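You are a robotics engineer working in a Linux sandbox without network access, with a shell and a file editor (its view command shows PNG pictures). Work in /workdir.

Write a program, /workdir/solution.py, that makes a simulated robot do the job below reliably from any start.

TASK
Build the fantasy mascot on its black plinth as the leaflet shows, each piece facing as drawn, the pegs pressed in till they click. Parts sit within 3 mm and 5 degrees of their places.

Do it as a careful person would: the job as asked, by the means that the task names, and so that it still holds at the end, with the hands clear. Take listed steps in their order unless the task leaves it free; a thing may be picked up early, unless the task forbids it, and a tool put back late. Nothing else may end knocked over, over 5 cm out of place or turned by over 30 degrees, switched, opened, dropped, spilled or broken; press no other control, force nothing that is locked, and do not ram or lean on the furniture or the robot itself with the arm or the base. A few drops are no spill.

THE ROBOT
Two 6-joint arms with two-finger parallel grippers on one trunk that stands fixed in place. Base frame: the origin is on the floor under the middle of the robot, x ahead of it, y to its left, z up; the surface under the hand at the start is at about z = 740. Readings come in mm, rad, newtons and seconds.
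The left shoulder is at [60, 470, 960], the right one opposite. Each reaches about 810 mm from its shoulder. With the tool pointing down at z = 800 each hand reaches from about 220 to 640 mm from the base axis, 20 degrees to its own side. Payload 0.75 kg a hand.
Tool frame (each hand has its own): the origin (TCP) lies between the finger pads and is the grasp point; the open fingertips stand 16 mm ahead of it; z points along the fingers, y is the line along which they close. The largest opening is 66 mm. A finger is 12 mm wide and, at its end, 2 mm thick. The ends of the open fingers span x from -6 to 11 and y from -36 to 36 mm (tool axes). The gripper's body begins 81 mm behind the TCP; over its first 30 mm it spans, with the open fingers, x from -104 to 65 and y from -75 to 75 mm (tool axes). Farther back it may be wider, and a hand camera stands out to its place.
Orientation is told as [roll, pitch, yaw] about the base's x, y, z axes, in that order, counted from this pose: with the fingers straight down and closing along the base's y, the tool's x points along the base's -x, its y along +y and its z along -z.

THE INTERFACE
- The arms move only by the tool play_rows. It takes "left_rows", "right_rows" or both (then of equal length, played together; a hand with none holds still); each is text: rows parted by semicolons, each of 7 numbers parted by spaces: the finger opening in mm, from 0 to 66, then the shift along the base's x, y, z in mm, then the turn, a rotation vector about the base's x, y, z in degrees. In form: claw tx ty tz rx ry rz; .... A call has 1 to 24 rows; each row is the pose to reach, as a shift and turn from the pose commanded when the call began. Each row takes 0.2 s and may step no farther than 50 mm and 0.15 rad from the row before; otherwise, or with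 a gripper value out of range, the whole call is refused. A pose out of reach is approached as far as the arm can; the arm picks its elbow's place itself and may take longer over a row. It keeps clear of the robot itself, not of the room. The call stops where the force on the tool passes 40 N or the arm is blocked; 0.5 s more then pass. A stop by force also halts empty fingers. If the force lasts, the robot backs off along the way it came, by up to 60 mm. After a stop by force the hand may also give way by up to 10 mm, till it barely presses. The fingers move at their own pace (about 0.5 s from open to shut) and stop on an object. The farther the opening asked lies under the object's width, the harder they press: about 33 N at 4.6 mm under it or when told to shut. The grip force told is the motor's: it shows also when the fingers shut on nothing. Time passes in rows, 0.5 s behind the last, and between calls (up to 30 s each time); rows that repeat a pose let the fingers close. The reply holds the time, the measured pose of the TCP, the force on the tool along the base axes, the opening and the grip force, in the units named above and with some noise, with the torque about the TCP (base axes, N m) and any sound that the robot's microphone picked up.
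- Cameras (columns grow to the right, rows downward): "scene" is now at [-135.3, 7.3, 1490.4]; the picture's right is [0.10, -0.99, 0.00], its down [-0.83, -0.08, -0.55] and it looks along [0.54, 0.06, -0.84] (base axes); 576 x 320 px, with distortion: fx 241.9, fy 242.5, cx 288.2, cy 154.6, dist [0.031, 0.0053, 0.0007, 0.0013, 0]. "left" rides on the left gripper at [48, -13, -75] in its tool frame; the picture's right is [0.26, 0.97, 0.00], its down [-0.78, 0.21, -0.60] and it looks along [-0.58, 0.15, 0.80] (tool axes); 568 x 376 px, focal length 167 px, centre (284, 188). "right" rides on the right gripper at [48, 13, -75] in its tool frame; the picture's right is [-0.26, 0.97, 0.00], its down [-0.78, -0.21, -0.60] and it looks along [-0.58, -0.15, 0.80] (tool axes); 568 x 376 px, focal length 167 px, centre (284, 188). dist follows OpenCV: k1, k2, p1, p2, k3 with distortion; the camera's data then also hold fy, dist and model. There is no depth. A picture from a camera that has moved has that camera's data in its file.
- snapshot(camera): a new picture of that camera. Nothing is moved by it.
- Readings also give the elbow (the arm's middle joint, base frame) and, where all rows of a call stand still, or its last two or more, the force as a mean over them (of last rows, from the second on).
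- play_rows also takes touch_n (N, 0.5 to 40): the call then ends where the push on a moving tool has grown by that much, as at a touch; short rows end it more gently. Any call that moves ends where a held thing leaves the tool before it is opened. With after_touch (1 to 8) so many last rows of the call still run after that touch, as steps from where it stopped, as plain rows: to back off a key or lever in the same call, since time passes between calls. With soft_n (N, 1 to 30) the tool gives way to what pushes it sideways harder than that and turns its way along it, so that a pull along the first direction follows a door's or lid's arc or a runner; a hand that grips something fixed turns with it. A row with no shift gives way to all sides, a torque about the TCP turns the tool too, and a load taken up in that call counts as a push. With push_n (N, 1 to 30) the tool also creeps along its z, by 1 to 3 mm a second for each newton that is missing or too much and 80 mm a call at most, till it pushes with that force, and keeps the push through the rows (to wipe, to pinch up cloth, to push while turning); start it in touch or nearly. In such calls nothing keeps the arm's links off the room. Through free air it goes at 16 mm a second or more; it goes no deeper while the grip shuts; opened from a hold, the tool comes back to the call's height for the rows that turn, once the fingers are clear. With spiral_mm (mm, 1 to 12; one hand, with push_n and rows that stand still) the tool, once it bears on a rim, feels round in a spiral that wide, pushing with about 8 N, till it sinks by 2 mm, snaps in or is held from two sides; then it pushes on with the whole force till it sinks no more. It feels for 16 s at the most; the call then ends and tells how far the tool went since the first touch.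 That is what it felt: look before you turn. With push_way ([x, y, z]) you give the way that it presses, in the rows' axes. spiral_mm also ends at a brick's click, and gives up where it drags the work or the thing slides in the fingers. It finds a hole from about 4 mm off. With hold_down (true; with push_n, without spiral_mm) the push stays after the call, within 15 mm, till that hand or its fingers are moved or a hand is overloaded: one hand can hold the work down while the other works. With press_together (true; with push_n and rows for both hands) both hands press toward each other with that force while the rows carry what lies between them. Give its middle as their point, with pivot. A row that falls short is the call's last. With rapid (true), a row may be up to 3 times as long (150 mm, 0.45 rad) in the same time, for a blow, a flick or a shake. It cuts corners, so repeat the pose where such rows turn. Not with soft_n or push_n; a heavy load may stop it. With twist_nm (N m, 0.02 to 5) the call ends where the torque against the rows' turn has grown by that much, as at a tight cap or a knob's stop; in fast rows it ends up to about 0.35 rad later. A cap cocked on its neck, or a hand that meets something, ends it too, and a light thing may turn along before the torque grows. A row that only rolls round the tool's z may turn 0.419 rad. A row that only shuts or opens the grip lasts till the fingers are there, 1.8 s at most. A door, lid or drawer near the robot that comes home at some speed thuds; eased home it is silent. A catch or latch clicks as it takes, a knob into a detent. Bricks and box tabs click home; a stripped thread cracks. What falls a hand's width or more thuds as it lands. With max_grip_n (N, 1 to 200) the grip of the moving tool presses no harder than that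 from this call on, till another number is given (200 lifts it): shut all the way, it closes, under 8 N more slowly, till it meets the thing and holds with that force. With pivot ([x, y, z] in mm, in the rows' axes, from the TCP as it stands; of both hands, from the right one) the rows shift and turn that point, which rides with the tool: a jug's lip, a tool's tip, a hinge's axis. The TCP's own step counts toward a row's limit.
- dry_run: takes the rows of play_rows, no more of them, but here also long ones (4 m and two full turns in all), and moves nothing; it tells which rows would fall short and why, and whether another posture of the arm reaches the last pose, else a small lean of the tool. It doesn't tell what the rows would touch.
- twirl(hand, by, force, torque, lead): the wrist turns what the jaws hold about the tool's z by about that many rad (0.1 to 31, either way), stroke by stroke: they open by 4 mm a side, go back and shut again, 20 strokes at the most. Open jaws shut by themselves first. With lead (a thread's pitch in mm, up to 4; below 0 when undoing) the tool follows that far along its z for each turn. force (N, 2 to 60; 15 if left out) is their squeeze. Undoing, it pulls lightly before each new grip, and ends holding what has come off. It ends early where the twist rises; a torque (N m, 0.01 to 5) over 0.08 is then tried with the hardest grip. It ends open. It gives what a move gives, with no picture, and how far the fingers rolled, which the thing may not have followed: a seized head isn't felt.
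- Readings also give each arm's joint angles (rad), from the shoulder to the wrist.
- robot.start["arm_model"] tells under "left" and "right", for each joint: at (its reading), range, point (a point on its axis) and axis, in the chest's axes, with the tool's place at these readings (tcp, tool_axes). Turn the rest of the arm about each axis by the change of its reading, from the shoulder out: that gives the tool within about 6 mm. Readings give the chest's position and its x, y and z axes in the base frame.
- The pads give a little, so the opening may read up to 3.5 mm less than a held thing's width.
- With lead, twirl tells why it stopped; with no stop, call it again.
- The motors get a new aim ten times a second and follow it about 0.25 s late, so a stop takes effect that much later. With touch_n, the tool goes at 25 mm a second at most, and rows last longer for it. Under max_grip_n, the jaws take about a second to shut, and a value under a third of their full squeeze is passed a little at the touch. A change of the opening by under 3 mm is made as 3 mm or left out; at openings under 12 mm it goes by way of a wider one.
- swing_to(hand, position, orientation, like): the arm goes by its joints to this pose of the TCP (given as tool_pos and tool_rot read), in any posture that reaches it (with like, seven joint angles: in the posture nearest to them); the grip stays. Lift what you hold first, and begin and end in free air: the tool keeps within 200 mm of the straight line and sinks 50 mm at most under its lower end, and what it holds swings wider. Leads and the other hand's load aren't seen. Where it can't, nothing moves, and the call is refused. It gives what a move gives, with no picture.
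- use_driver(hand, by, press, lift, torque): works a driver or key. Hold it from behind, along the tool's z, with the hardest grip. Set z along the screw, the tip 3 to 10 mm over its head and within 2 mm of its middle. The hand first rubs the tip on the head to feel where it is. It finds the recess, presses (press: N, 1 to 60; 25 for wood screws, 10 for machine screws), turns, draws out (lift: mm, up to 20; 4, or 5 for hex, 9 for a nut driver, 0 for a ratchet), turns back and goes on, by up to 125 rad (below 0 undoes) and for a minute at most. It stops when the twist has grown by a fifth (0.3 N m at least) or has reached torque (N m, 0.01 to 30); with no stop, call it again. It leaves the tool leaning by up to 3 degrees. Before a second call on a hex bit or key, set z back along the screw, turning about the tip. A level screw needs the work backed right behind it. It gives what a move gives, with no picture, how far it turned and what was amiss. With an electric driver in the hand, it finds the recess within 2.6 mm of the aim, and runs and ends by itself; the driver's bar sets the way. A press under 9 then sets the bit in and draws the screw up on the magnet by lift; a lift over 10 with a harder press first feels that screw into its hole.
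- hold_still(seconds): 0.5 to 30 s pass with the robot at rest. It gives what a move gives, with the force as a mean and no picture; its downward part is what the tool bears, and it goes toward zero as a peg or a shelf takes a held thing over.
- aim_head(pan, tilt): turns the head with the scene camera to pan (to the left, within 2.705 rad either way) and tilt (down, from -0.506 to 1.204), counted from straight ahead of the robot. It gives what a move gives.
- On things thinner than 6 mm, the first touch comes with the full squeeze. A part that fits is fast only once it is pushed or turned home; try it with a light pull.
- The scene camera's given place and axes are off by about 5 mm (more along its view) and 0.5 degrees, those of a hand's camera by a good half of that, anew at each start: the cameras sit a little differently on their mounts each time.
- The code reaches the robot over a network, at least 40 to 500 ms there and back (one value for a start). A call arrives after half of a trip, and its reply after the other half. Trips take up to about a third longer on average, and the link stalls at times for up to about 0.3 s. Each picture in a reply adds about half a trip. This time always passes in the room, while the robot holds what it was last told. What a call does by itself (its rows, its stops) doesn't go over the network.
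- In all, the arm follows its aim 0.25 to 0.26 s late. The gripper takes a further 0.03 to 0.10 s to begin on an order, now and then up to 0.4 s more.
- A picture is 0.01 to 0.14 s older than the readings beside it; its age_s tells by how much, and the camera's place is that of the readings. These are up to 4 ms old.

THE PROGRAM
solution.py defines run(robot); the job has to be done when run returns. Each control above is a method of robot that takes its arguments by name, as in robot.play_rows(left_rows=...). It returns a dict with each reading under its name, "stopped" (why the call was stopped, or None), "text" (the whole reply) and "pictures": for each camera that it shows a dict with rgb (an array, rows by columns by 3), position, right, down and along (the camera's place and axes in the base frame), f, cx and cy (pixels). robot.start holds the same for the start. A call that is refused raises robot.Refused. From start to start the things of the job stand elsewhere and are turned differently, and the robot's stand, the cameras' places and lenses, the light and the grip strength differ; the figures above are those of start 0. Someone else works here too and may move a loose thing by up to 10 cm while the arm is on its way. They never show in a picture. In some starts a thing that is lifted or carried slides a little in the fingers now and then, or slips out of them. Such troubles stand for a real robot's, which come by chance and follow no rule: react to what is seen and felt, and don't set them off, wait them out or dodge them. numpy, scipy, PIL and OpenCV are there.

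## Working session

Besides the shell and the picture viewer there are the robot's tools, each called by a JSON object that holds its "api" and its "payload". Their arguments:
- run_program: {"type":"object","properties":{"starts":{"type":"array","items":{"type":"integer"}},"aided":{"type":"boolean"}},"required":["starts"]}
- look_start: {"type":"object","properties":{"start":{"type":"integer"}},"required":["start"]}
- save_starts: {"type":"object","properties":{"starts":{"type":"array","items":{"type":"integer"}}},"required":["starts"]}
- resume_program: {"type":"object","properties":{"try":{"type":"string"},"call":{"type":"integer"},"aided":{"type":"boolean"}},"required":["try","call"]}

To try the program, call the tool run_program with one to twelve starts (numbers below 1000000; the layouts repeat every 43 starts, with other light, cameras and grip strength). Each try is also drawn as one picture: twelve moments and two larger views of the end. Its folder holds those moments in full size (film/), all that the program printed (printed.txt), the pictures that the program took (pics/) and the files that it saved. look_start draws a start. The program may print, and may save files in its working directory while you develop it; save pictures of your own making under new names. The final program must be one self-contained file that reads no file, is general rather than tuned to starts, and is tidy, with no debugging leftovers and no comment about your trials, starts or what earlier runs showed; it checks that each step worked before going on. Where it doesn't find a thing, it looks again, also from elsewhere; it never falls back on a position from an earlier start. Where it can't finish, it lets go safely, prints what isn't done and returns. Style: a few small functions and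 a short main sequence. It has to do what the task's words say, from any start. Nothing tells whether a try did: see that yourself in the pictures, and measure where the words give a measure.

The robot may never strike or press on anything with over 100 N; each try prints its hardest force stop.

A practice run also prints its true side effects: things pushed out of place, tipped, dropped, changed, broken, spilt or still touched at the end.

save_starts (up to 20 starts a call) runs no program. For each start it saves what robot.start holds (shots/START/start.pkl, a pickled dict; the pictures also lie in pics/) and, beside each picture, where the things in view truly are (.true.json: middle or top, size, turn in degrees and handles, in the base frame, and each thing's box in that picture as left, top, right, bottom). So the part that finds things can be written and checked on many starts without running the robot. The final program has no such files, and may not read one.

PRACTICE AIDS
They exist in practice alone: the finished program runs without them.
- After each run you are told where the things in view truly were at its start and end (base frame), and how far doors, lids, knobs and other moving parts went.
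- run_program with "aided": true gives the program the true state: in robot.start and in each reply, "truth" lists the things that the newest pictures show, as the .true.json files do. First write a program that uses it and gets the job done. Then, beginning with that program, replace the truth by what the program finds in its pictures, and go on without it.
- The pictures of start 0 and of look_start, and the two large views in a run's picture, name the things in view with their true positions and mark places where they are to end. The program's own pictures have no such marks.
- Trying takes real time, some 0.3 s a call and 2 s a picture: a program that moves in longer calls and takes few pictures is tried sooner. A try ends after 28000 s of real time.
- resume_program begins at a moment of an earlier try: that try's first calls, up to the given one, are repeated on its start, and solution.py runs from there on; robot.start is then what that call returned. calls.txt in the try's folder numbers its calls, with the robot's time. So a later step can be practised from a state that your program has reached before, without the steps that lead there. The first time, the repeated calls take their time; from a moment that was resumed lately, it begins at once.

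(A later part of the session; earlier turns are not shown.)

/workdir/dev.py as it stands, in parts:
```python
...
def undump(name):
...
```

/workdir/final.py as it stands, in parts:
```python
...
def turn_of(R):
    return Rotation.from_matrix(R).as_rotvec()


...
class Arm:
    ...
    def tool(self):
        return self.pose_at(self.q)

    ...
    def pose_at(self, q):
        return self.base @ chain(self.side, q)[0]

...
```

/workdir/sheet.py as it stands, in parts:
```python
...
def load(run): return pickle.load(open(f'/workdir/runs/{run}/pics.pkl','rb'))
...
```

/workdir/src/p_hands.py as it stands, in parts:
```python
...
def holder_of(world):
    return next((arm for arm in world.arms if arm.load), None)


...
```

```bash
cd /workdir && cat src/h_view.py src/d_compare.py
```

```text
# ---------------------------------------------------------------- pictures

Fit = namedtuple('Fit', 'misfit pixels covariance frames')


class View:
    """A picture with the table's colour made grey, and the camera's pose."""

    def __init__(self, world, name, picture):
        self.world, self.f = world, picture['f']
        self.centre = np.array([picture['cx'], picture['cy']])
        self.image = picture['rgb']
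        axes = Rotation.from_matrix(np.array([picture[k] for k in ('right', 'down', 'along')]).T).as_matrix()
        self.C = pose(axes, picture['position'])
        self.arm = next((arm for arm in world.arms if arm.name == name), None)
        if self.arm:
            self.arm.note_pose(self.C @ inv(lens(self.arm.side)))
            self.reading = self.arm.reading
            self.hands = [(arm, arm.reading, arm.opening) for arm in world.arms]
            self.recalibrate()
        else:
            K = np.array([[self.f, 0, self.centre[0]], [0, picture.get('fy', self.f), self.centre[1]], [0, 0, 1]])
            self.image = cv2.undistort(self.image, K, np.array(picture.get('dist', np.zeros(5))))
        pixels = self.image[:150:3, ::3].reshape(-1, 3).astype(float)
        top = pixels.max(1)
        dull = (top - pixels.min(1) < .3 * top) & (top > 70) & (top < 245)
        greys = world.greys[name]
        if len(greys) < 15 and (dull.mean() > .3 or not greys):
            greys.append(np.median(pixels[dull], 0))
        self.gain = (150 / np.median(greys, 0)).astype(np.float32)

    def recalibrate(self):
        self.tool = self.arm.pose_at(self.reading + self.arm.offset)
        self.C = self.tool @ self.arm.lens

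    @lru_cache(maxsize=16)
    def level(self, scale):
        image = self.image if scale == 1 else cv2.resize(self.image, None, fx=1 / scale, fy=1 / scale,
                                                         interpolation=cv2.INTER_AREA)
        return image * self.gain

    def project(self, points):
        """Pixel places and depths of points in the base frame."""
        X = apply(inv(self.C), points)
        return X[..., :2] / np.maximum(X[..., 2:], 3) * self.f + self.centre - .5, X[..., 2]

    def sample(self, image, points, outside=0):
        """An image's values where a 2D array of points shows."""
        uv = self.project(points)[0].astype(np.float32)
        return cv2.remap(image, uv, None, cv2.INTER_LINEAR, borderValue=[outside] * 4)

    def fill(self, image, corners, value):
        """Paints where the convex solid with these corners shows."""
        uv, depth = self.project(corners)
        if depth.max() > 5:
            cv2.fillConvexPoly(image, cv2.convexHull(np.clip(uv, -9000, 9000).round().astype(np.int32)), float(value))

    def front(self, without=()):
        """For each pixel, the depth of the nearest thing that is known to be there."""
        front = np.full(self.image.shape[:2], 1e4, np.float32)
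        solids = []
        for arm, reading, opening in self.hands if self.arm else ():
            tool = arm.pose_at(reading + arm.offset)
            solids += [apply(tool, solid) for solid in hand_solids(opening)[:-3 if arm is self.arm else None]]
        for depth, solid in sorted(((self.project(s)[1].mean(), s) for s in solids), key=lambda pair: -pair[0]):
            if depth > 0:
                self.fill(front, solid, depth - 4)
        rows, columns = np.ogrid[:front.shape[0], :front.shape[1]]
        a, b, c = self.C[2, :3]
        fall = -(a * (columns + .5 - self.centre[0]) + b * (rows + .5 - self.centre[1])) / self.f - c
        decks = np.zeros(front.shape, np.uint8)
        for corners in self.world.decks():
            self.fill(decks, corners, 1)
        depth = (self.C[2, 3] - DECK + 2) / np.maximum(fall, 1e-3)
        front = np.where(decks > 0, np.minimum(front, depth), front).astype(np.float32)
        if self.arm:
            front[self.blacks() > 0] = 0
        for thing in self.world.things[1:]:
            if thing not in without:
                self.cover(front, thing)
        return front

    def blacks(self):
        """Where large black things other than the plinth show: parts of the robot."""
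        red, green, blue = cv2.split(blur(self.level(1), 1))
        top = cv2.max(cv2.max(red, green), blue)
        black = ((top < 62) & (top - cv2.min(cv2.min(red, green), blue) < 14)).astype(np.uint8)
        self.fill(black, apply(self.world.plinth.T, box((-150, 150), (-100, 100), (0, -22))), 0)
        return grow(shrink(black, 13), 9)

    def step(self, thing, pixels):
        """The spacing of a model's points at which they lie about so many pixels apart."""
        depth = np.sort(self.project(apply(thing.T, cloud(thing.kind, 4.)[0][::9]))[1])
        depth = max(depth[len(depth) // 5], 45)
        return float(2 ** (np.round(2 * np.log2(depth / self.f * pixels)) / 2))

    def cover(self, front, thing):
        h, w = front.shape
        uv, depth = self.project(thing.points(4.))
        if not ((depth > 10) & (np.abs(uv - [w / 2, h / 2]) < [w / 2, h / 2]).all(1)).any():
            return
        uv, depth = self.project(thing.points(min(self.step(thing, 2), 4.)))
        u, v = uv.round().astype(int).T
        i = (depth > 10) & (u >= 0) & (u < w) & (v >= 0) & (v < h)
        nearest = np.full(h * w, 1e4, np.float32)
        np.minimum.at(nearest, v[i] * w + u[i], depth[i])
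        np.minimum(front, shrink(nearest.reshape(h, w), 4), out=front)


def snapshot(world, name):
    return View(world, name, world.robot.snapshot(camera=name)['pictures'][name])


def doubt_depth(kind, T, H, g):
    """Normal equations for the pose T that allow for an error of the distance, as one picture tells it poorly."""
    ray = np.r_[apply(T, middle_of(kind)) @ T[:3, :3], 0, 0, 0] * .6 / length_of(kind)
    along = H @ ray / (1 + ray @ H @ ray)
    return H - np.outer(along, H @ ray), g - along * (ray @ g)


def fit(groups, views, spread, grains=(2, 2, 1, 1, 1), sway=(1., .005), hidden=None):
    """Moves groups of things, each as one, till they match the views.

    spread (mm, rad) tells for each group how far off it may be, sway the same for the cameras;
    grains are the sizes of a pixel, round by round.
    Returns for each group its misfit and the information on its pose, taken at its first thing.
    """
    n = len(groups)
    frames = [group[0].T @ shift(*middle_of(group[0].kind)) for group in groups]
    priors = block_diag(*[weight(*s) for s in spread], *[weight(*s) for s in np.broadcast_to(sway, (len(views), 2))])
    fronts = {(view, thing): hidden[v] if hidden else view.front([thing])
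              for v, view in enumerate(views) for group in groups for thing in group}
    total, cameras = np.zeros(len(priors)), [view.C for view in views]
    for grain in grains:
        H, g, sums = priors.copy(), -priors @ total, np.zeros((3, n))
        for (k, group), (v, view) in product(enumerate(groups), enumerate(views)):
            for thing in group:
                T = inv(cameras[v]) @ thing.T
                level = int(np.clip(grain * view.f / max(apply(T, middle_of(thing.kind))[2], 40) + .3, 1, 4))
                model = cloud(thing.kind, view.step(thing, .65 * level))
                found = compare(view, fronts[view, thing], model, T, level, thing.kind != 'plinth')
                if found:
                    J = np.zeros((6, len(priors)))
                    J[:, 6 * k:6 * k + 6] = adjoint(inv(thing.T) @ frames[k])
                    J[:, 6 * (n + v):6 * (n + v) + 6] = -adjoint(inv(T))
                    normal, pull = doubt_depth(thing.kind, T, *found[:2])
                    H, g = H + J.T @ normal @ J, g + J.T @ pull
                    sums[:, k] += found[2] * found[3] ** .5, found[3] ** .5, found[3]
        step = 1.3 * np.linalg.solve(H, g)
        total += step
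        moves = step_pose(step.reshape(-1, 6))
        for k, group in enumerate(groups):
            for thing in group:
                thing.T = frames[k] @ moves[k] @ inv(frames[k]) @ thing.T
            frames[k] = frames[k] @ moves[k]
        cameras = [C @ move for C, move in zip(cameras, moves[n:])]
    return Fit(np.where(sums[2] > 0, sums[0] / np.maximum(sums[1], 1), 1), sums[2], inv(H), frames)
# ---------------------------------------------------------------- comparing models with pictures


def blur(image, sigma):
    return cv2.GaussianBlur(image, (0, 0), sigma, borderType=cv2.BORDER_REPLICATE)


def grow(image, size):
    return cv2.dilate(image, np.ones((size, size)))


def shrink(image, size):
    return cv2.erode(image, np.ones((size, size)))


def splat(points, normals, f, centre, shape):
    """Sparse matrix that spreads the visible points over the pixels, and which points these are."""
    h, w = shape
    z = np.maximum(points[:, 2], 1)
    area = -np.einsum('ij,ij->i', points, normals) * f * f / z ** 3
    u, v = points[:, 0] / z * f + centre[0], points[:, 1] / z * f + centre[1]
    i = np.flatnonzero((area > 0) & (z > 10) & (u > 0) & (u < w - 1) & (v > 0) & (v < h - 1))
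    pixel = (v[i] + .5).astype(int) * w + (u[i] + .5).astype(int)
    nearest = np.full(h * w, 1e9, np.float32)
    np.minimum.at(nearest, pixel, z[i])
    i = i[z[i] < nearest[pixel] + 1.5 + 3 * z[i] / f]
    (a, u), (b, v) = np.modf(u[i]), np.modf(v[i])
    shares = np.stack([(1 - a) * (1 - b), a * (1 - b), (1 - a) * b, a * b], 1) * area[i, None]
    pixels = (v * w + u).astype(np.int32)[:, None] + np.array([0, 1, w, w + 1], np.int32)
    return csc_matrix((shares.ravel(), pixels.ravel(), np.arange(len(i) + 1) * 4), (h * w, len(i))), i


def render(model, points, normals, f, centre, shape):
    """Colours, cover, depth and normals of a model."""
    spread, i = splat(points, normals, f, centre, shape)
    sums = spread @ np.c_[model[2][i], unit(normals[i]), points[i, 2], np.ones(len(i), np.float32)]
    sums = sums.reshape(*shape, 8).astype(np.float32)
    cover = np.minimum(sums[..., 7], 1)
    cover[shrink((cover > .3).astype(np.uint8), 3) > 0] = 1
    means = sums[..., :6] / (sums[..., 7:] + 1e-6)
    depth = np.maximum(blur(sums[..., 6], 1.5) / (blur(sums[..., 7], 1.5) + 1e-9), 10)
    return means[..., :3] * cover[..., None], cover, depth, means[..., 3:]


def shaded(colours, normals, seen, inside):
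    """The model's colours, lit from the side that suits the picture."""
    terms = np.dstack([normals, np.ones(inside.shape, np.float32)])
    A = (colours[inside, :, None] * terms[inside, None]).reshape(-1, 4)
    ridge = np.diag([.01, .01, .01, 1e-6]) * (A[:, 3] @ A[:, 3] + 1)
    shade = terms @ np.linalg.solve(A.T @ A + ridge, A.T @ seen[inside].ravel()).astype(np.float32)
    return colours * np.maximum(shade / (np.median(shade[inside]) + 1e-3), .3)[..., None]


def backdrop(image, cover):
    """What lies behind a piece, carried in from the dull pixels round it."""
    top = image.max(2)
    trust = (grow(cover, 3) < .05) * (.01 + np.exp(-((top - image.min(2)) / (top + 10) / .35) ** 2))
    both = np.dstack([image * trust[..., None], trust]).astype(np.float32)
    both = blur(both, 1.5) + .01 * blur(both, 4)
    return both[..., :3] / (both[..., 3:] + 1e-12)


def light(colours, seen, trust):
    """The model's colours in the shading and the colour cast of the picture."""
    shade = blur((seen * colours).sum(2) * trust, 3) / (blur((colours ** 2).sum(2) * trust, 3) + 1e-3)
    inside = trust > .5
    usual = max(np.median(shade[inside]), .25)
    lit = np.clip(shade, .4 * usual, 2 * usual)[..., None] * colours
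    a, b = lit[inside], seen[inside]
    ridge = np.eye(3) * (a * a).sum() * .015
    return lit @ np.linalg.solve(a.T @ a + ridge, a.T @ b + ridge).astype(np.float32)


def pattern_match(expected, seen, inside):
    """Correlation of the fine pattern of two pictures within an area."""
    both = np.dstack([expected, seen, np.ones_like(inside)]) * inside[..., None]
    smooth = blur(both, 2.5)
    fine = (both - smooth * (inside / (smooth[..., 6] + 1e-3))[..., None]).reshape(-1, 7)
    a, b = fine[:, :3].ravel(), fine[:, 3:6].ravel()
    return a @ b / np.sqrt((a @ a) * (b @ b) + 1e-3)


def compare(view, front, model, T, scale, outline=True):
    """Normal equations for a step of the pose T (in the camera's frame), the misfit and the pixel count."""
    R, place = T[:3, :3].astype(np.float32), T[:3, 3].astype(np.float32)
    points = model[0] @ R.T + place
    image = view.level(scale)
    front = front[scale // 2::scale, scale // 2::scale]
    f, centre = view.f / scale, view.centre / scale - .5
    uv = points[::7, :2] / np.maximum(points[::7, 2:], 10) * f + centre
    low = np.maximum(uv.min(0).astype(int) - 6, 0)
    high = np.minimum(uv.max(0).astype(int) + 7, image.shape[1::-1])
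    if (high - low).min() < 10:
        return None
    window = np.s_[low[1]:high[1], low[0]:high[0]]
    image, front, centre = image[window], front[window], centre - low
    colours, cover, depth, normals = render(model, points, model[1] @ R.T, f, centre, front.shape)
    gaudy = grow(vivid(image) * (front < 1e4) * (cover < .3), 5) > 0
    free = (front > depth - 1.5) & (depth > 48) & (outline & ~gaudy | (shrink(cover, 3 if outline else 5) > .99))
    free[:3] = free[-3:] = free[:, :3] = free[:, -3:] = False
    if (cover * free > .9).sum() < 15:
        return None
    behind = backdrop(image, cover)
    colours = shaded(colours, normals, image, cover * free > .9)
    colours, cover, image = blur(colours, .7), blur(cover, .7), blur(image, .7)
    behind *= (1 - cover)[..., None]
    expected = light(colours, image - behind, cover * free) + behind
    level = blur(expected.mean(2), 2)[..., None] + 20
    residual = (image - expected) / level
    y, x = np.nonzero((cover > .03) & free)
    error = blur((residual ** 2).sum(2) * free, 1)[y, x]
    usual = np.median(error) + 2e-3
    trust = .35 / np.sqrt(usual + error / 3)
    gx, gy = (cv2.Sobel(expected + image, -1, *d, ksize=1)[y, x] / 4 / level[y, x] for d in ((1, 0), (0, 1)))
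    ray = np.c_[(x - centre[0]) / f, (y - centre[1]) / f, np.ones(len(x))]
    z = depth[y, x]
    slope = np.stack([gx, gy, -gx * ray[:, :1] - gy * ray[:, 1:2]], 2) * (f / z * trust)[:, None, None] @ R
    J = -np.concatenate([slope, np.cross(((ray * z[:, None] - place) @ R)[:, None], slope)], 2).reshape(-1, 6)
    r = (residual[y, x] * trust[:, None]).ravel()
    if getattr(view, 'hook', 0): return view.hook(locals())  # DEV
    inside = ((cover > .9) & free).astype(np.float32)
    return J.T @ J, J.T @ r, 1 - pattern_match(expected / level, image / level, inside), inside.sum()
```

```bash
cd /workdir && cat > t.py <<'E'
from dev import *
import sys
for f in sys.argv[1:]:
    w,M,V=undump(f)
    a=holder_of(w); print(f,a.name,a.load.kind)
    for v in V[-7:]:
        r=[h for h in v.hands if h[0] is a][0]
        T=a.pose_at(r[1]+a.offset)
        print(v.arm.name,v.call,T[:3,3].round(1),np.degrees(turn_of(T[:3,:3]@a.tool[:3,:3].T)).round(2),r[2])
E
python3 t.py runs/043_start48/trouble_640.pkl runs/043_start48/trouble_750.pkl runs/043_start48/trouble_880.pkl
```

```text
runs/043_start48/trouble_640.pkl right spine
right 623 [ 447.8 -232.5  807.1] [-0.94  0.61 44.42] 7.5
right 625 [ 448.7 -232.7  815.5] [-1.15  0.64 44.34] 7.5
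right 627 [485.7  -9.  936.1] [-0.33  0.53 -0.09] 7.5
left 630 [485.4  -9.2 937.6] [-0.21  0.35 -0.06] 7.5
left 634 [486.   -8.7 938.7] [-0.07  0.08 -0.12] 7.5
left 636 [486.2  -8.7 939.2] [-0.08  0.08 -0.01] 7.5
left 640 [486.   -8.7 939.2] [0. 0. 0.] 7.5
runs/043_start48/trouble_750.pkl right spine
right 732 [ 449.8 -282.3  806.3] [ -0.71  -0.93 -45.12] 7.8
right 734 [ 449.6 -281.6  816.9] [ -0.35  -0.84 -45.04] 7.8
right 737 [473.2 -21.1 926.4] [-0.21  0.46 -0.02] 7.8
left 740 [472.7 -21.6 928.6] [-0.12  0.28  0.03] 7.8
left 743 [473.3 -21.5 929.8] [-0.04  0.2   0.03] 7.8
left 746 [473.4 -21.4 931. ] [0.04 0.12 0.03] 7.8
left 750 [473.2 -21.4 931.6] [0. 0. 0.] 7.8
runs/043_start48/trouble_880.pkl right spine
right 864 [ 447.2 -195.7  819.3] [   1.23    3.22 -133.85] 7.8
right 866 [ 447.8 -194.6  830. ] [   1.59    3.43 -133.98] 7.8
right 869 [499.4   2.1 942.4] [-0.47  0.6  -0.13] 7.8
left 871 [498.9   2.1 943.8] [-0.35  0.38 -0.06] 7.8
left 875 [498.6   2.7 945.8] [-0.15  0.17 -0.05] 7.8
left 877 [498.8   3.2 946.6] [-0.08  0.09  0.  ] 7.8
left 880 [499.1   3.5 948. ] [0. 0. 0.] 7.8
```

```bash
cd /workdir && for a in "035_start0 1150 1400" "036_start19 1060 1200" "036_start19 1900 2000" "039_start32 980 1120" "039_start32 1600 1720" "040_start19 590 720"; do echo "== $a"; ./lg $a "PLAN|TEXT|TROUBLE|shut|LAY|SEAT" 9 210; done
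```

```text
== 035_start0 1150 1400
[1158 157] shut spine 7.8 [8.591]
[1191 162] TEXT 649 play_rows ['heard: snap']
[1198 164] SEATED spine [0.179 0.114] [1000. 25021.] [1. -0.1 2.8] mm [-0.2 0.1 0.5] deg [27.5 -0.1 39.8]
[1198 167] PLAN spine (-30.5, 0, 31.7) right 0 cost 1.7 at [2. 0. 18.] z [-0.5 0. -0.87] y [0. -1. -0.] w 9 p 9 wedge 0.08 spine [375.5 -224.4 772. ] yaw 85 tilt 0 low 750.0
[1226 168] shut spine 7.8 [8.605]
[1233 168] TEXT 670 play_rows ['heard: thud, thud, thud', 'stopped in row 18 (right hand): the held thing left the tool; the commanded pose is now the measured one']
[1243 169] TROUBLE 674 the spine slipped out of the fingers ['fill', 'seat_piece', 'insert', 'sight_joint', 'check_hold']
[1292 174] PLAN spine (-30.5, 0, 31.7) right 0 cost 5.7 at [2. 0. 18.] z [-0.5 0. -0.87] y [0. -1. -0.] w 9 p 9 wedge 0.08 spine [268.9 -232.2 775.8] yaw 106 tilt 8 low 753.9
[1307 174] shut spine 7.8 [8.605]
== 036_start19 1060 1200
[1073 214] shut body 57.9 [58.204]
[1084 223] TROUBLE 545 there is no free way ['fill', 'place', 'insert', 'travel', 'free_way']
[1096 227] TEXT 548 play_rows ['stopped in row 6 (left hand): the held thing left the tool; the commanded pose is now the measured one']
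[1142 236] PLAN body (0.5, 0, 87.1) left 1 cost 6.2 at [35. -0. -8.] z [-0.34 -0. -0.94] y [-0. 1. -0.] w 57 p 58 wedge -0.13 body [267. -18.4 769.2] yaw 41 tilt 0 low 735.4
[1157 238] shut body 55.8 [56.828]
[1182 244] shut body 57.6 [57.652]
== 036_start19 1900 2000
[1925 673] shut body 53.1 [54.726]
[1933 675] TEXT 782 play_rows ['stopped in row 13 (left hand): the held thing left the tool; the commanded pose is now the measured one']
[1934 675] TROUBLE 783 the body slipped out of the fingers ['fill', 'place', 'insert', 'travel', 'follow', 'check_hold']
== 039_start32 980 1120
[992 268] shut spine 7.0 [7.781]
[999 269] TEXT 491 play_rows ['stopped in row 4 (left hand): the force on the tool passed its limit at 40 N (the readings are from after the stop); the commanded pose is now the measured one']
[1003 269] TEXT 494 play_rows ['stopped in row 6 (left hand): the force on the tool passed its limit at 40 N (the readings are from after the stop); the commanded pose is now the measured one']
[1004 269] TROUBLE 495 the arm was stopped ['fill', 'place', 'insert', 'travel', 'follow']
[1009 269] TEXT 497 play_rows ['stopped in row 4 (left hand): the force on the tool passed its limit at 40 N (the readings are from after the stop); the commanded pose is now the measured one']
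[1011 269] TEXT 499 play_rows ['stopped in row 4 (left hand): the force on the tool passed its limit at 40 N (the readings are from after the stop); the commanded pose is now the measured one']
[1014 269] TEXT 502 play_rows ['stopped in row 5 (left hand): the force on the tool passed its limit at 40 N (the readings are from after the stop); the commanded pose is now the measured one']
[1016 269] TEXT 504 play_rows ['stopped in row 4 (left hand): the force on the tool passed its limit at 40 N (the readings are from after the stop); the commanded pose is now the measured one']
[1020 269] TEXT 507 play_rows ['stopped in row 5 (left hand): the held thing left the tool; the commanded pose is now the measured one']
== 039_start32 1600 1720
[1627 465] TROUBLE 772 the spine slipped out of the fingers ['fill', 'place', 'insert', 'lower_in', 'glide', 'follow', 'check_hold']
[1635 465] TEXT 774 play_rows ['stopped in row 4 (right hand): the held thing left the tool; the commanded pose is now the measured one']
[1663 467] SEAT spine clicks 0 True [-0.1 -0.1 1.4] mm [0.2 -0.7 -1.2] deg [-29.6 -0.1 36. ]
[1684 468] shut spine 6.7 [11.288]
[1690 469] TEXT 807 play_rows ['heard: snap']
[1695 469] SEAT spine clicks 1 True [0.3 0. -0. ] mm [-0.2 -0.5 0.3] deg [-29.2 0. 34.6]
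[1695 472] PLAN spine (8.5, 0, 39) right 0 cost 2.7 at [-0. 0. 18.] z [-0.66 0. -0.75] y [0. 1. -0.] w 9 p 9 wedge 0.04 spine [396.3 -241. 767.6] yaw -2 tilt 1 low 745.6
[1701 473] TROUBLE 814 the spine is not where it was ['fill', 'place', 'fetch', 'pick', 'come_to']
== 040_start19 590 720
[609 88] PLAN hind leg (42, -17, 0) left 0 cost 3.2 at [-2. 3. 49.] z [0.23 -0.93 -0.27] y [0.96 0.26 -0.06] w 40 p 40 wedge 0.00 hind leg [608.6 370.8 748. ] yaw 0 tilt 90 low 737.7
[628 88] shut hind leg 36.3 [39.678]
[632 88] TEXT 434 play_rows ['stopped in row 5 (left hand): the held thing left the tool; the commanded pose is now the measured one']
[633 88] TROUBLE 435 the hind leg slipped out of the fingers ['fill', 'place', 'insert', 'travel', 'follow', 'check_hold']
```

```bash
cd /workdir && ./lg 043_start48 3245 3560 "." 70 170; ./lg 043_start48 4160 4270 "." 20 170
```

```text
[3245 357] measure [0.157 0.162] [3563. 2493.] piece [0.3 0.5 0.5] mm [0.6 -0.1 0.3] deg host [0.1 0.5 0.5] mm [0. 0. -0.2] deg
[3245 357] SEAT tail clicks 1 True [0.2 0.2 0. ] mm [0.6 -0.1 0.5] deg [66. 0.2 29.7]
[3245 358] PLAN flame (23.9, 0, 64.9) right 2 burden 3.5 cost 15.0 at [0. 0. 9.] z [-0. -1. -0.] y [1. -0. 0.02] w 27 p 28 wedge -0.12 flame [351.2 -318.5 749.4] yaw -91 
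[3253 358] match flame [0.15] [1305.] [0.7 -1.7 -1. ] mm [-0.9 0. -1.2] deg
[3263 358] at grasp [1.4 -1.3 -1.1] mm [0.2 0.6 0. ] deg [2.6 1.9 -2.1]
[3265 358] at grasp [-1.3 0.1 -0. ] mm [-0.1 -0.1 0. ] deg [-0.4 0.2 -1.7]
[3268 358] shut flame 26.4 [27.345]
[3270 358] match flame [0.293] [2220.] [0.4 -1.4 0.8] mm [0.6 0.4 -0.1] deg
[3270 358] stay inf
[3270 358] options [11.181 inf inf inf]
[3278 359] match flame [0.307] [2771.] [-0.1 -0.9 0.5] mm [-0.4 0. -0.6] deg
[3289 359] at grasp [5.4 -7.5 -8.3] mm [0.6 1.1 -0.1] deg [4.1 3.6 -0.2]
[3291 359] at grasp [4.7 -7.5 -8. ] mm [0.7 1. -0.9] deg [-0.7 8.8 -0.5]
[3292 359] shut flame 27.8 [14.649]
[3296 359] TROUBLE 1958 the fingers missed the flame ['fill', 'place', 'bring', 'hand_over', 'take_hold']
[3312 359] stay inf
[3312 359] options [14.269 inf inf inf]
[3329 360] match flame [0.391] [2786.] [0. 0.3 -0.1] mm [0.6 0. 0.7] deg
[3340 360] at grasp [-1.7 0.4 0.3] mm [0.1 0.1 -0.4] deg [-0.6 0.7 -1.1]
[3342 360] at grasp [-1.5 0.4 0.2] mm [0.1 0. -0.2] deg [0.4 -0.2 -1.8]
[3344 360] shut flame 13.9 [14.649]
[3348 360] match flame [0.266] [1676.] [-1.7 -0.8 0.6] mm [-0.3 -0. -1.9] deg
[3348 360] stay inf
[3348 360] options [6.832 inf inf inf]
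[3372 361] match flame [0.692] [2674.] [0.2 -0.6 -0.1] mm [-0.9 -0.8 1.2] deg
[3372 362] wide match [0.519] [2107. 2006.] [5.5 -0.9 11.5] mm [-5. -17.4 -6. ] deg
[3382 362] at grasp [1. 1.9 1.3] mm [-0.3 0.1 0.2] deg [0.8 1.2 -0.9]
[3384 362] at grasp [0.2 0.7 0.8] mm [-0. -0.1 -0. ] deg [-1. -2.5 -2. ]
[3385 362] shut flame 8.4 [10.742]
[3389 362] match flame [0.342] [3774.] [-0.5 -0.1 -2.5] mm [-0.4 -1.9 3.3] deg
[3389 362] stay 1.2090889721509552
[3403 366] watch 250 2.1 [0.5 -0.81 -0.31]
[3408 366] watch 250 2.2 [0.09 -0.93 -0.37]
[3413 367] measure [0.173 0.14 ] [9432. 3608.] piece [2. -0.4 -1. ] mm [0.6 0.2 0.3] deg host [-0.5 0.8 -0.7] mm [-0.3 0.7 -1.3] deg
[3413 367] off [3.77 -1.52 28.41] [1. -0.1 1.5]
[3416 367] off [2.58 -0.43 23.21] [-0.1 0.1 -0.1]
[3418 367] off [1.61 -0.73 20.25] [-0.1 0.3 -0.2]
[3420 367] off [1.13 -0.39 22.53] [-0. 0.2 -0.2]
[3422 367] off [1.61 0.79 22.1 ] [0. 0. -0.1]
[3424 367] off [1.04 0.47 26.46] [0. -0.4 -0.2]
[3426 367] off [2.33 0.39 31.4 ] [-0.1 -1. -0.2]
[3431 367] in? False [1.1 -1.1 11.3] [-2.6 -2.7 -2.6]
[3433 367] off [2.83 -0.07 30.87] [0.1 -1.1 -0.1]
[3435 367] off [1.68 0.23 20.72] [-0.1 -0.5 0.1]
[3437 367] off [1.29 0.24 26.03] [0.1 -0.5 -0.1]
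[3439 367] off [2.43 0.43 27.09] [0.1 -0.9 -0.1]
[3441 367] off [1.42 1.01 21.6 ] [0.3 -0.5 0. ]
[3442 367] off [1.39 -0.05 20.83] [-0.2 -0.6 -0.1]
[3444 367] off [0.28 0.24 22.07] [0.1 -0.1 -0.1]
[3449 367] in? False [1.2 -0.2 10.5] [7. 7.9 3.4]
[3451 367] watch 250 1.4 [-0.08 -0.93 -0.36]
[3457 368] watch 250 2.2 [0.94 -0.14 -0.3 ]
[3469 369] measure [0.759 0.201] [9416. 3562.] piece [-2.3 1.3 0.2] mm [0.4 -0.1 -0.4] deg host [0.1 -0.1 0.7] mm [0.1 0.1 -0.1] deg
[3469 369] match flame [0.632] [9961.] [-1.4 1.5 0.1] mm [0.7 -0.9 0.2] deg
[3469 370] wide match [0.47] [10390. 10166.] [-2.9 2.2 -4.3] mm [2.4 -6.2 0.2] deg
[3469 370] measure [0.759 0.201] [9416. 3562.] piece [-2.3 1.3 0.2] mm [0.4 -0.1 -0.4] deg host [0.1 -0.1 0.7] mm [0.1 0.1 -0.1] deg
[3469 371] watch 250 2.8 [0.95 -0.01 -0.31]
[3475 371] measure [0.846 0.223] [12988. 6318.] piece [-2.8 1.5 0.3] mm [0.5 0.1 -0.4] deg host [-0.1 -0.2 1.7] mm [-0. 0.3 -0.1] deg
[3475 371] match flame [0.552] [13705.] [-1. 1.7 0.3] mm [0.8 -2.5 0.2] deg
[3475 373] wide match [0.378] [14464. 14361.] [-4.2 2.5 -5.4] mm [2.3 -6.2 -0.1] deg
[3475 373] measure [0.422 0.164] [14409. 6440.] piece [-1. -0. -1.2] mm [0.2 0.2 -0.2] deg host [-0.5 0.1 1.3] mm [0.1 0.1 -0.3] deg
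[3475 373] off [-0.27 4.08 16.25] [2.7 -7.3 0.2]
[3475 373] TROUBLE 2030 a pose is out of reach ['fill', 'place', 'insert', 'lower_in', 'line_up', 'steer', 'glide', 'straight']
[3506 375] match body [0.707] [18610.] [-0.2 -0.1 1.1] mm [0. 0. 0.1] deg
[3506 380] wide match [0.707] [18635. 18639.] [-0.9 -0.2 0.9] mm [-0.1 0.5 0.2] deg
[3506 386] match body [1.188] [14311.] [1.5 0.7 -2.3] mm [-0. 0. -0.] deg
[3506 393] wide match [1.113] [12292. 12816.] [2.4 15.5 -7.1] mm [0.1 -0.2 -7. ] deg
[3506 393] measure [1. 0.147] [0. 570.] piece [0. 0. 0.] mm [0. -0. -0.] deg host [0.1 0.4 -0.2] mm [-0.3 -0.1 0.5] deg
[3506 393] watch 250 3.1 [0.78 0.52 -0.35]
[3531 393] measure [1.291 0.129] [1608. 4126.] piece [2.2 0.6 -0.9] mm [1.6 -1.7 -0.1] deg host [-0.3 -0.7 -0. ] mm [-0.2 -0.1 0.9] deg
[4163 476] orange 28.1 [173. 177. 184. 335.]
[4163 477] [440. -151. 804.] [('flame', 0.92), ('flame', 1.91)]
[4163 477] [440. -151. 804.] []
[4163 477] orange 15.4 [151. 159. 171. 230.]
[4163 477] [433. -161. 822.] [('flame', 0.87), ('flame', 0.88), ('flame', 1.89)]
[4163 477] [433. -161. 822.] []
[4167 477] yellow 3.2 [129. 143. 179. 243.]
[4167 477] [444. -150. 849.] []
[4167 477] [444. -150. 849.] []
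[4173 478] TEXT 2475 play_rows ['stopped in row 4 (right hand): the held thing left the tool; the commanded pose is now the measured one']
[4173 478] CUT ['stopped in row 4 (right hand): the held thing left the tool; the commanded pose is now the measured one']
[4185 479] yellow 3.1 [143. 181. 194. 362.]
[4185 479] [516. -424. 812.] []
[4185 479] [516. -424. 812.] []
[4185 479] yellow 2.9 [159. 164. 168. 224.]
[4185 479] [442. -160. 822.] [('spine', 1.94), ('spine', 1.97), ('spine', 1.98)]
[4185 479] [442. -160. 822.] []
[4185 479] orange 69.8 [149. 154. 157. 230.]
[4185 479] [439. -156. 828.] []
[4185 479] [439. -156. 828.] []
```

```bash
cd /workdir && ./lg 043_start48 3476 3625 "match|measure|LAY|TROUBLE|TEXT|SEAT|ASTRAY" 30 170; cat > t.py <<'E'
from dev import *
import sys
for f in sys.argv[1:]:
    w,M,V=undump(f)
    print(f)
    for m in M[-int(14):]:
        name,way,aim,q,off,trim,still,load,t=m
        a=[a for a in w.arms if a.name==name][0]
        print(name,load,t,len(way),'goal',a.pose_at(way[-1])[:3,3].round(1),'end',a.pose_at(q)[:3,3].round(1),'q',q.round(2),'err',((q-way[-1])*1000).round(),'trim',(trim*1000).round(),still)
E
python3 t.py runs/043_start48/trouble_1958.pkl runs/043_start48/trouble_2030.pkl
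```

```text
[3506 375] match body [0.707] [18610.] [-0.2 -0.1 1.1] mm [0. 0. 0.1] deg
[3506 380] wide match [0.707] [18635. 18639.] [-0.9 -0.2 0.9] mm [-0.1 0.5 0.2] deg
[3506 386] match body [1.188] [14311.] [1.5 0.7 -2.3] mm [-0. 0. -0.] deg
[3506 393] wide match [1.113] [12292. 12816.] [2.4 15.5 -7.1] mm [0.1 -0.2 -7. ] deg
[3506 393] measure [1. 0.147] [0. 570.] piece [0. 0. 0.] mm [0. -0. -0.] deg host [0.1 0.4 -0.2] mm [-0.3 -0.1 0.5] deg
[3531 393] measure [1.291 0.129] [1608. 4126.] piece [2.2 0.6 -0.9] mm [1.6 -1.7 -0.1] deg host [-0.3 -0.7 -0. ] mm [-0.2 -0.1 0.9] deg
[3531 394] match flame [1.286] [1620.] [3.6 0.7 -1.1] mm [5.1 -4.2 -0.6] deg
[3531 394] wide match [1.192] [1489. 1597.] [-2.3 -2.7 -5.6] mm [-0.2 9.1 -10.5] deg
[3531 394] measure [1.291 0.129] [1608. 4126.] piece [2.2 0.6 -0.9] mm [1.6 -1.7 -0.1] deg host [-0.3 -0.7 -0. ] mm [-0.2 -0.1 0.9] deg
[3536 395] measure [1.152 0.121] [3944. 6370.] piece [1.5 2.2 -0.5] mm [2.9 -1.1 1. ] deg host [0.3 -0.2 -0.1] mm [-0.3 -0.1 1.4] deg
[3536 395] match flame [1.175] [4072.] [1.2 2.9 -0. ] mm [7.2 -1.6 2.1] deg
[3536 396] wide match [1.136] [5630. 4863.] [-2.8 -4.8 -1.4] mm [4.4 -4.6 4. ] deg
[3536 396] measure [1.152 0.121] [3944. 6370.] piece [1.5 2.2 -0.5] mm [2.9 -1.1 1. ] deg host [0.3 -0.2 -0.1] mm [-0.3 -0.1 1.4] deg
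[3536 396] SEAT flame clicks 0 False [0. -0. -0.] mm [-0. -0. -0.] deg [23.9 0. 64.9]
[3620 409] TROUBLE 2105 no flame is to be found ['fill', 'place', 'fetch']
runs/043_start48/trouble_1958.pkl
right None 3259.6 2 goal [ 361.8 -319.8  769.2] end [ 362.1 -318.8  770.5] q [ 0.43  0.33  2.23  0.11  0.47 -2.76] err [  5.  -3.  -2. -11.   2.  15.] trim [-6.  4. -0.  5. -0. -6.] True
right None 3261.2 2 goal [ 361.8 -319.8  769.2] end [ 361.9 -319.   769.3] q [ 0.43  0.33  2.23  0.12  0.47 -2.76] err [ 4.  0. -1. -7. -0. 15.] trim [-8.  5.  0.  8. -1. -9.] True
right None 3263.2 2 goal [ 362.4 -318.9  759.3] end [ 363.8 -317.8  760.6] q [ 0.43  0.36  2.23  0.13  0.43 -2.78] err [  3.  -5.   2.  -2. -10.   6.] trim [ -9.   5.   1.  10.  -1. -12.] True
right None 3265.0 2 goal [ 362.4 -318.9  759.3] end [ 361.1 -319.   759.2] q [ 0.43  0.37  2.24  0.13  0.44 -2.78] err [ 2. -2.  4. -2. -1.  4.] trim [ -9.   5.   1.  10.  -1. -12.] True
right flame 3269.9 4 goal [ 360.4 -316.9  789.4] end [ 361.  -316.8  789.5] q [ 0.44  0.27  2.23  0.1   0.53 -2.75] err [ 1. -0.  0. -4. -4.  1.] trim [ -9.   5.   1.  10.  -1. -12.] False
right flame 3274.9 4 goal [332.7 -59.  833.8] end [331.5 -58.1 841.8] q [ 1.22  0.46  1.91 -1.26  0.65 -2.07] err [  2. -21.   6.   6.  -1.  -9.] trim [0. 0. 0. 0. 0. 0.] True
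left None 3278.2 4 goal [348.9 -14.9 844.6] end [344.8 -15.1 848.1] q [0.75 0.71 1.66 1.6  0.89 1.79] err [  5. -13.  17.  17.   0. -15.] trim [0. 0. 0. 0. 0. 0.] True
left None 3281.6 3 goal [339.6 -41.  837.6] end [341.3 -37.6 835.9] q [0.8  0.77 1.59 1.6  0.85 1.84] err [ -7.  -0.  10.   8.   3. -12.] trim [0. 0. 0. 0. 0. 0.] True
left None 3283.3 2 goal [339.6 -41.  837.6] end [341.1 -37.5 835.8] q [0.8  0.76 1.59 1.6  0.85 1.85] err [-7. -1. 10.  6.  2. -3.] trim [ 2.  0. -3. -3. -1.  3.] True
left None 3285.0 2 goal [339.6 -41.  837.6] end [341.3 -37.7 835.7] q [0.8  0.77 1.58 1.59 0.85 1.86] err [-7. -0.  8.  3.  1. -0.] trim [ 4.  0. -6. -4. -1.  4.] True
left None 3286.7 2 goal [339.6 -41.  837.6] end [341.3 -37.7 835.6] q [0.8  0.76 1.58 1.59 0.85 1.85] err [-6. -1.  7. -1. -1. -3.] trim [ 6.  0. -8. -5. -2.  4.] True
left None 3288.9 2 goal [337.5 -49.7 833.1] end [348.1 -43.4 834.4] q [0.8  0.78 1.55 1.6  0.84 1.85] err [-21.  -4.   5.   6.  -1. -12.] trim [  8.   1. -10.  -5.  -2.   5.] True
left None 3291.0 2 goal [337.5 -49.7 833.1] end [347.6 -43.2 833.9] q [0.8  0.78 1.55 1.6  0.84 1.86] err [-20.  -4.   6.   5.  -1.   1.] trim [  8.   1. -10.  -5.  -2.   5.] True
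left None 3295.7 4 goal [353.8  -5.5 851.7] end [346.9  -8.8 850.6] q [0.74 0.69 1.68 1.59 0.89 1.83] err [14. -0.  4.  2. -2.  1.] trim [  8.   1. -10.  -5.  -2.   5.] False
runs/043_start48/trouble_2030.pkl
right flame 3430.7 3 goal [562.6  66.3 989.1] end [563.9  66.2 995. ] q [ 0.85  0.87  0.69 -0.25  0.6   0.29] err [  0.   1. -19.  -5.  12.   1.] trim [ -1. -15.  21. -12. -21.  15.] False
right flame 3432.7 2 goal [ 563.9   66.2 1001.7] end [ 564.2   67.4 1014.7] q [ 0.85  0.88  0.62 -0.23  0.65  0.26] err [ -0.   2. -40.  14.  24. -13.] trim [ -1. -15.  21. -12. -21.  15.] True
right flame 3434.8 3 goal [562.7  66.3 999.7] end [ 563.4   67.3 1004.5] q [ 0.85  0.87  0.65 -0.23  0.63  0.27] err [  0.   2. -15.   0.   4.  -3.] trim [ -1. -15.  21. -12. -21.  15.] True
right flame 3436.7 2 goal [562.7  66.3 999.7] end [ 563.3   66.9 1009.8] q [ 0.85  0.87  0.64 -0.23  0.64  0.27] err [  1.   1. -31.   3.  20.  -3.] trim [ -1. -15.  24. -12. -22.  16.] True
right flame 3438.6 2 goal [562.7  66.3 999.7] end [ 563.7   67.6 1010.9] q [ 0.85  0.88  0.63 -0.23  0.64  0.27] err [  1.   3. -34.   0.  16.  -1.] trim [ -1. -16.  27. -13. -25.  17.] True
right flame 3440.6 2 goal [562.7  66.3 999.7] end [ 562.9   67.5 1005.3] q [ 0.85  0.87  0.65 -0.23  0.63  0.27] err [  0.   1. -17.   6.   6.  -2.] trim [ -2. -16.  30. -13. -28.  17.] True
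right flame 3442.4 2 goal [562.7  66.3 999.7] end [ 563.3   66.9 1004.6] q [ 0.85  0.87  0.66 -0.24  0.62  0.27] err [  1.  -0. -10.  -7.   1.   3.] trim [ -2. -17.  33. -14. -30.  18.] True
right flame 3444.3 2 goal [562.7  66.3 999.7] end [ 562.8   66.5 1005.7] q [ 0.85  0.88  0.64 -0.23  0.64  0.27] err [  1.   2. -24.   4.  20.  -3.] trim [ -2. -17.  36. -12. -30.  17.] True
right flame 3446.3 2 goal [562.7  66.3 999.7] end [ 564.    66.7 1005.6] q [ 0.85  0.87  0.66 -0.24  0.62  0.27] err [  0.   0. -14.  -6.   2.   4.] trim [ -2. -17.  39. -14. -33.  18.] True
right flame 3448.7 3 goal [562.6  66.3 989.1] end [563.2  66.6 994.3] q [ 0.85  0.87  0.7  -0.25  0.59  0.29] err [-0. -3. -6. -2. -1.  1.] trim [ -2. -17.  42. -12. -34.  17.] False
right flame 3450.8 2 goal [ 563.2   66.6 1001.7] end [ 563.2   68.  1007.7] q [ 0.85  0.87  0.66 -0.23  0.61  0.27] err [  0.   0. -15.   9.   4.  -6.] trim [ -2. -17.  42. -12. -34.  17.] True
left None 3457.3 4 goal [590.3  98.6 932.7] end [583.3  98.9 931. ] q [0.31 1.05 0.77 1.34 1.34 0.39] err [  3. -35.  73.   5.  -8. -30.] trim [0. 0. 0. 0. 0. 0.] True
left None 3469.2 4 goal [506.1  86.6 924.3] end [500.9  82.7 924.6] q [ 0.95  0.6   1.75 -2.05  0.89 -1.34] err [13. -2.  4.  4.  6. 15.] trim [0. 0. 0. 0. 0. 0.] True
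left None 3474.8 4 goal [517.5  96.8 935.8] end [511.5  96.5 929.9] q [ 0.94  0.59  1.71 -1.9   0.89 -1.97] err [11.  1. 15.  5.  6. 18.] trim [0. 0. 0. 0. 0. 0.] True
```

```bash
cd /workdir && cat src/e_kin.py; cat src/l_survey.py; sed -n 1,110p src/i_find.py
```

```text
# ---------------------------------------------------------------- the arms' kinematics

SIDES = {'left': 1, 'right': -1}
UPPER, FOREARM, HAND = np.array([59.55, 0, 300]), 300., 199.7
LOWEST = np.array([-2.9, -1.6, .42, -2.85, .28, -2.9])
HIGHEST = np.array([2.9, 1.18, 2.75, 2.85, 1.95, 2.9])


def spin(axis, angle):
    angle = np.asarray(angle, float)
    i, j = (axis + 1) % 3, (axis + 2) % 3
    R = np.zeros(angle.shape + (3, 3))
    R[..., axis, axis] = 1
    R[..., i, i] = R[..., j, j] = np.cos(angle)
    R[..., j, i], R[..., i, j] = np.sin(angle), -np.sin(angle)
    return R


def chain(side, q):
    """The tool's pose, and a point and the axis of each joint."""
    q = np.moveaxis(q, -1, 0)
    waist = spin(2, -side * q[0])
    upper = waist @ spin(1, q[1])
    fore = upper @ spin(1, q[2])
    rolled = fore @ spin(2, -side * q[3])
    R = rolled @ spin(1, q[4]) @ spin(2, -side * q[5])
    shoulder = np.broadcast_to([60., 470. * side, 960.], R.shape[:-1])
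    elbow = shoulder + upper @ UPPER
    wrist = elbow + FOREARM * fore[..., 2]
    axes = -side * waist[..., 2], waist[..., 1], waist[..., 1], -side * fore[..., 2], rolled[..., 1], -side * R[..., 2]
    return pose(R, wrist + HAND * R[..., 2]), np.stack([shoulder, shoulder, elbow] + [wrist] * 3, -2), np.stack(axes, -2)


def jacobian(side, q, point):
    """Shift of a point that rides with the tool, and the tool's turn, for each joint."""
    _, points, axes = chain(side, q)
    return np.vstack([np.cross(axes, point - points).T, axes.T])


def joints_for(side, T):
    """Joint angles for tool poses, elbow up and wrist bent forward; NaN where out of reach."""
    x, y, z = np.moveaxis(T[..., :3, 3] - HAND * T[..., :3, 2] - [60, 470 * side, 960], -1, 0)
    upper, kink = norm(UPPER), np.arctan2(UPPER[0], UPPER[2])
    cosine = (x * x + y * y + z * z - upper ** 2 - FOREARM ** 2) / (2 * upper * FOREARM)
    bend = np.arccos(np.where(np.abs(cosine) < 1, cosine, np.nan))
    waist = np.arctan2(y, x)
    lean = np.arctan2(np.hypot(x, y), z) - np.arctan2(FOREARM * np.sin(bend), upper + FOREARM * np.cos(bend)) - kink
    M = np.swapaxes(spin(2, waist) @ spin(1, lean + bend + kink), -1, -2) @ T[..., :3, :3]
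    return np.stack([-side * waist, lean, bend + kink, -side * np.arctan2(M[..., 1, 2], M[..., 0, 2]),
                     np.arccos(np.clip(M[..., 2, 2], -1, 1)), -side * np.arctan2(M[..., 2, 1], -M[..., 2, 0])], -1)


def slack(q):
    """How far joint angles lie inside their working range."""
    return np.nan_to_num(np.minimum(q - LOWEST, HIGHEST - q).min(-1), nan=-1)


def lens(side):
    """A hand camera's pose in the tool's frame."""
    return pose(spin(2, -side * .259) @ spin(1, -.640) @ spin(2, np.pi / 2), [48.5, -13 * side, -74.7])
# ---------------------------------------------------------------- getting to know the room


def overview(world):
    """Finds the plinth and the leaflet with the head's camera."""
    for arm in world.arms:
        arm.resync()
    for pan, tilt in ((0, .75), (.15, .85), (-.15, .65)):
        with suppress(Stopped):
            follow({arm: np.array([arm.q, home(arm)]) for arm in world.arms})
        world.call('aim_head', pan=pan, tilt=tilt)
        view = snapshot(world, 'scene')
        (plinth, plinth_score), (leaflet, leaflet_score) = find_plinth([view]), find_leaflet([view])
        if min(plinth_score, leaflet_score) > .7:
            world.things, world.leaflet = [Thing('plinth', plinth)], leaflet
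            return
    raise Trouble('the plinth or the leaflet is not to be seen')


def calibrate_arms(world):
    """Each hand looks at the plinth from postures that differ as much as they can."""
    sightings = []
    for arm in world.arms:
        visited = [arm.q]
        for _ in range(12):
            count = sum(s.view.arm is arm for s in sightings)
            if count == 7:
                break
            q, _ = viewpoints(Obstacles(world), arm, world.plinth.T[:3, 3], (230, 330) if count < 2 else (200, 300), .8)
            q = q[(placed(arm.pose_at(q), hand_balls(66.))[..., 2].min(1) > 885) & (np.abs(q[:, [3, 5]]).max(1) < 2.2)]
            news = np.min([norm((q - old) * [3, 3, 3, 1, 1.5, .6]) for old in visited], 0)
            visited.append(q[np.argmax(news - .08 * effort(q, arm.q))])
            with suppress(Trouble):
                travel(world, arm, visited[-1])
            view = snapshot(world, arm.name)
            known = world.plinth.T
            world.plinth.T = find_plinth([view], known)[0]
            found = sighting(view, world.plinth, (7, 7, 7, 7, 3.5, 3.5, 1, 1))
            world.plinth.T = known
            if found:
                sightings.append(found)
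                errors = calibrate(world, sightings)
        else:
            raise Trouble('the %s hand could not be calibrated' % arm.name)
        with suppress(Trouble):
            travel(world, arm, home(arm))
    say('calibration', errors.round(1), [(arm.offset, arm.mount) for arm in world.arms], world.plinth.T)  # DEV
    return sightings


def sweep(world):
    """Pictures of the whole table: each hand scans its half, first across and then outward."""
    stations = [(430, y, .25, -np.pi / 2) for y in (560, 465, 380, 300, 220, 130)]
    stations += [(x, y, (x - 220) / 520, 0) for x, y in ((500, 170), (430, 150), (360, 150), (290, 150),
                                                        (290, 420), (370, 420), (450, 420), (520, 420))]
    views = []
    for x, y, tilt, roll in stations:
        ways = {}
        for arm in world.arms:
            obstacles = Obstacles(world, [arm.load])
            R = spin(1, -tilt) @ DOWN @ spin(2, roll * arm.side)
            q = arm.joints_for(pose(R, [[x - .3 * up, y * arm.side, 910 + up] for up in (0, 40, 80, 130)]))
            q = q[slack(q) > 0]
            q = q[obstacles.room(arm, q) > 20]
            way = route(obstacles, arm, q[0]) if len(q) else None
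            if way is not None:
                ways[arm] = way
        if ways:
            with suppress(Stopped):
                follow(ways)
            views += [snapshot(world, arm.name) for arm in ways]
    return views
# ---------------------------------------------------------------- finding the plinth, the leaflet and the racks

RANDOM = np.random.default_rng(0)
REACH = np.array([[140., -635.], [800., 635.]])
LEAN = .513
RACKS = np.array([[140, 211], [211, 140], [221, 221]])
# The leaflet's brightness in squares of 20 mm.
LEAFLET = ('765655655556699999999', '788768787887799879989', '888888888866899989989', '864376668646885799789',
           '845674447645876788579', '788877887678765687788', '788778877897788878888', '887888778846897989799',
           '786887478647886988699', '786885468877785786588', '676678877888766567778', '875888833698850122008',
           '864888852598822222218', '874788831288850121008', '766677767777765556657')


def upright(places, z):
    """Poses for rows of x, y and yaw."""
    places = np.asarray(places, float)
    return pose(spin(2, places[..., 2]), np.concatenate([places[..., :2], np.full_like(places[..., :1], z)], -1))


def likeness(view, image, points, values, poses):
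    """Correlation of a flat pattern with the picture; the image's last channel tells where it may be used."""
    scores = []
    for i in range(0, len(poses), 2000):
        seen = view.sample(image, apply(poses[i:i + 2000], points))
        seen, used = seen[..., :-1], seen[..., -1:]
        a, b = ((c - (c * used).sum(1, keepdims=True) / (used.sum(1, keepdims=True) + 1)) * used for c in (seen, values))
        total = (a * b).sum((1, 2)) / np.sqrt((a * a).sum((1, 2)) * (b * b).sum((1, 2)) + 1)
        scores.append(total * np.sqrt(used.mean((1, 2))))
    return np.concatenate(scores)


def find_flat(views, points, values, z, low, high, count):
    """The best pose of a pattern that stands at height z, within bounds on x, y and yaw, and its score."""
    images, middle = [], apply(upright(np.add(low, high) / 2, z), points.mean(0))
    for view in views:
        image = view.level(1) if values.shape[1] == 3 else view.level(1).mean(2)
        sigma = 6 * view.f / max(view.project(middle)[1], 100)
        images.append(np.dstack([blur(image, max(sigma - .7, .5)), view.front(view.world.things) > 100]).astype(np.float32))
    places = RANDOM.uniform(low, high, (count, 3))
    for spread in (1, .6, .3, .15, 0):
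        scores = np.mean([likeness(view, image, points, values.astype(np.float32), upright(places, z))
                          for view, image in zip(views, images)], 0)
        best = places[np.argsort(-scores)[:40]]
        places = np.r_[best, np.repeat(best, 12, 0) + RANDOM.normal(size=(480, 3)) * spread * np.array([8, 8, .08])]
    return upright(best[0], z), scores.max()


def place_of(T):
    return np.r_[T[:2, 3], np.arctan2(T[1, 0], T[0, 0])]


def bounds(near, mm, rad):
    """Bounds on x, y and yaw round a pose, and how many places to try within them."""
    return place_of(near) - [mm, mm, rad], place_of(near) + [mm, mm, rad], 800


def find_plinth(views, near=None):
    points, _, colours = cloud('plinth', 9.)
    within = ([*REACH[0], -np.pi], [*REACH[1], np.pi], 40000) if near is None else bounds(near, 60, .2)
    return find_flat(views, points, colours, DECK, *within)


def find_leaflet(views, near=None):
    """The pose of the leaflet's lower edge, with x leading away from its face."""
    up, left = np.mgrid[290:0:-20, 200:-201:-20].reshape(2, -1)
    points = np.c_[up * np.sin(LEAN), left, up * np.cos(LEAN)]
    values = 25. * np.array([list(row) for row in LEAFLET], int).reshape(-1, 1)
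    within = ([400, -500, -.5], [1000, 500, .5], 20000) if near is None else bounds(near, 30, .06)
    return find_flat(views, points, values, TABLE + 2, *within)


def leaflet_corners(T):
    profile = np.array([[-6, 0, -5], [200, 0, -5], [305 * np.sin(LEAN) - 6, 0, 272], [200, 0, 272]])
    return apply(T, np.r_[profile + [0, 218, 0], profile - [0, 218, 0]])


def table_grid(step, z):
    x, y = np.mgrid[REACH[0, 0]:REACH[1, 0]:step, REACH[0, 1]:REACH[1, 1]:step]
    return np.dstack([x, y, np.full_like(x, z)])


def vivid(image):
    hue, saturation, value = cv2.split(cv2.cvtColor(image, cv2.COLOR_RGB2HSV))
    least = np.where((hue > 20) & (hue < 55), .6, .3)
    return ((saturation > least) & (saturation * value > 20)).astype(np.uint8)


def wooden(image):
    hue, saturation, value = cv2.split(cv2.cvtColor(image, cv2.COLOR_RGB2HSV))
    return (hue > 18) & (hue < 46) & (saturation > .17) & (saturation < .58) & (value > 60)


def settle_rack(views, images, middle, sides, yaw):
    """The corners of a rack, moved to where its wood ends in the pictures."""
    halves = np.tile(RACKS[norm(RACKS - sides).argmin()] / 2, 2)
    R = spin(2, yaw + np.linspace(-.05, .05, 21)[:, None] + np.arange(4) * np.pi / 2)
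    outward, along = np.add.outer(halves, np.arange(-13, 14)), np.outer(np.roll(halves, 1), np.linspace(-.85, .85, 16))
    edges = middle + np.einsum('tsij,soaj->tsoai', R, np.stack(np.broadcast_arrays(outward[..., None], along[:, None], 0), -1))
    votes = 0
    for view, image in zip(views, images):
        facing = R[10, :, :, 0] @ (view.C[:3, 3] - middle) > halves
        points = edges - np.outer(facing, (DECK - TABLE) * UP)[:, None, None]
        warmth, free = view.sample(image, points.reshape(-1, 16, 3)).T.swapaxes(1, 2).reshape(2, *points.shape[:-1])
        free = (free[:, :, 2:] * free[:, :, :-2] > .9) & (view.project(points[:, :, :1])[1] > 50)
        votes += ((warmth[:, :, :-2] - warmth[:, :, 2:]) * free).sum(-1)
    votes = votes[:, :2] + votes[:, 2:, ::-1]
    best = votes.max(2).sum(1).argmax()
    corners = np.array([[1, 1], [-1, 1], [-1, -1], [1, -1]]) * halves[:2] + votes[best].argmax(1) - 12
    return middle + corners @ R[best, 0, :, :2].T
```

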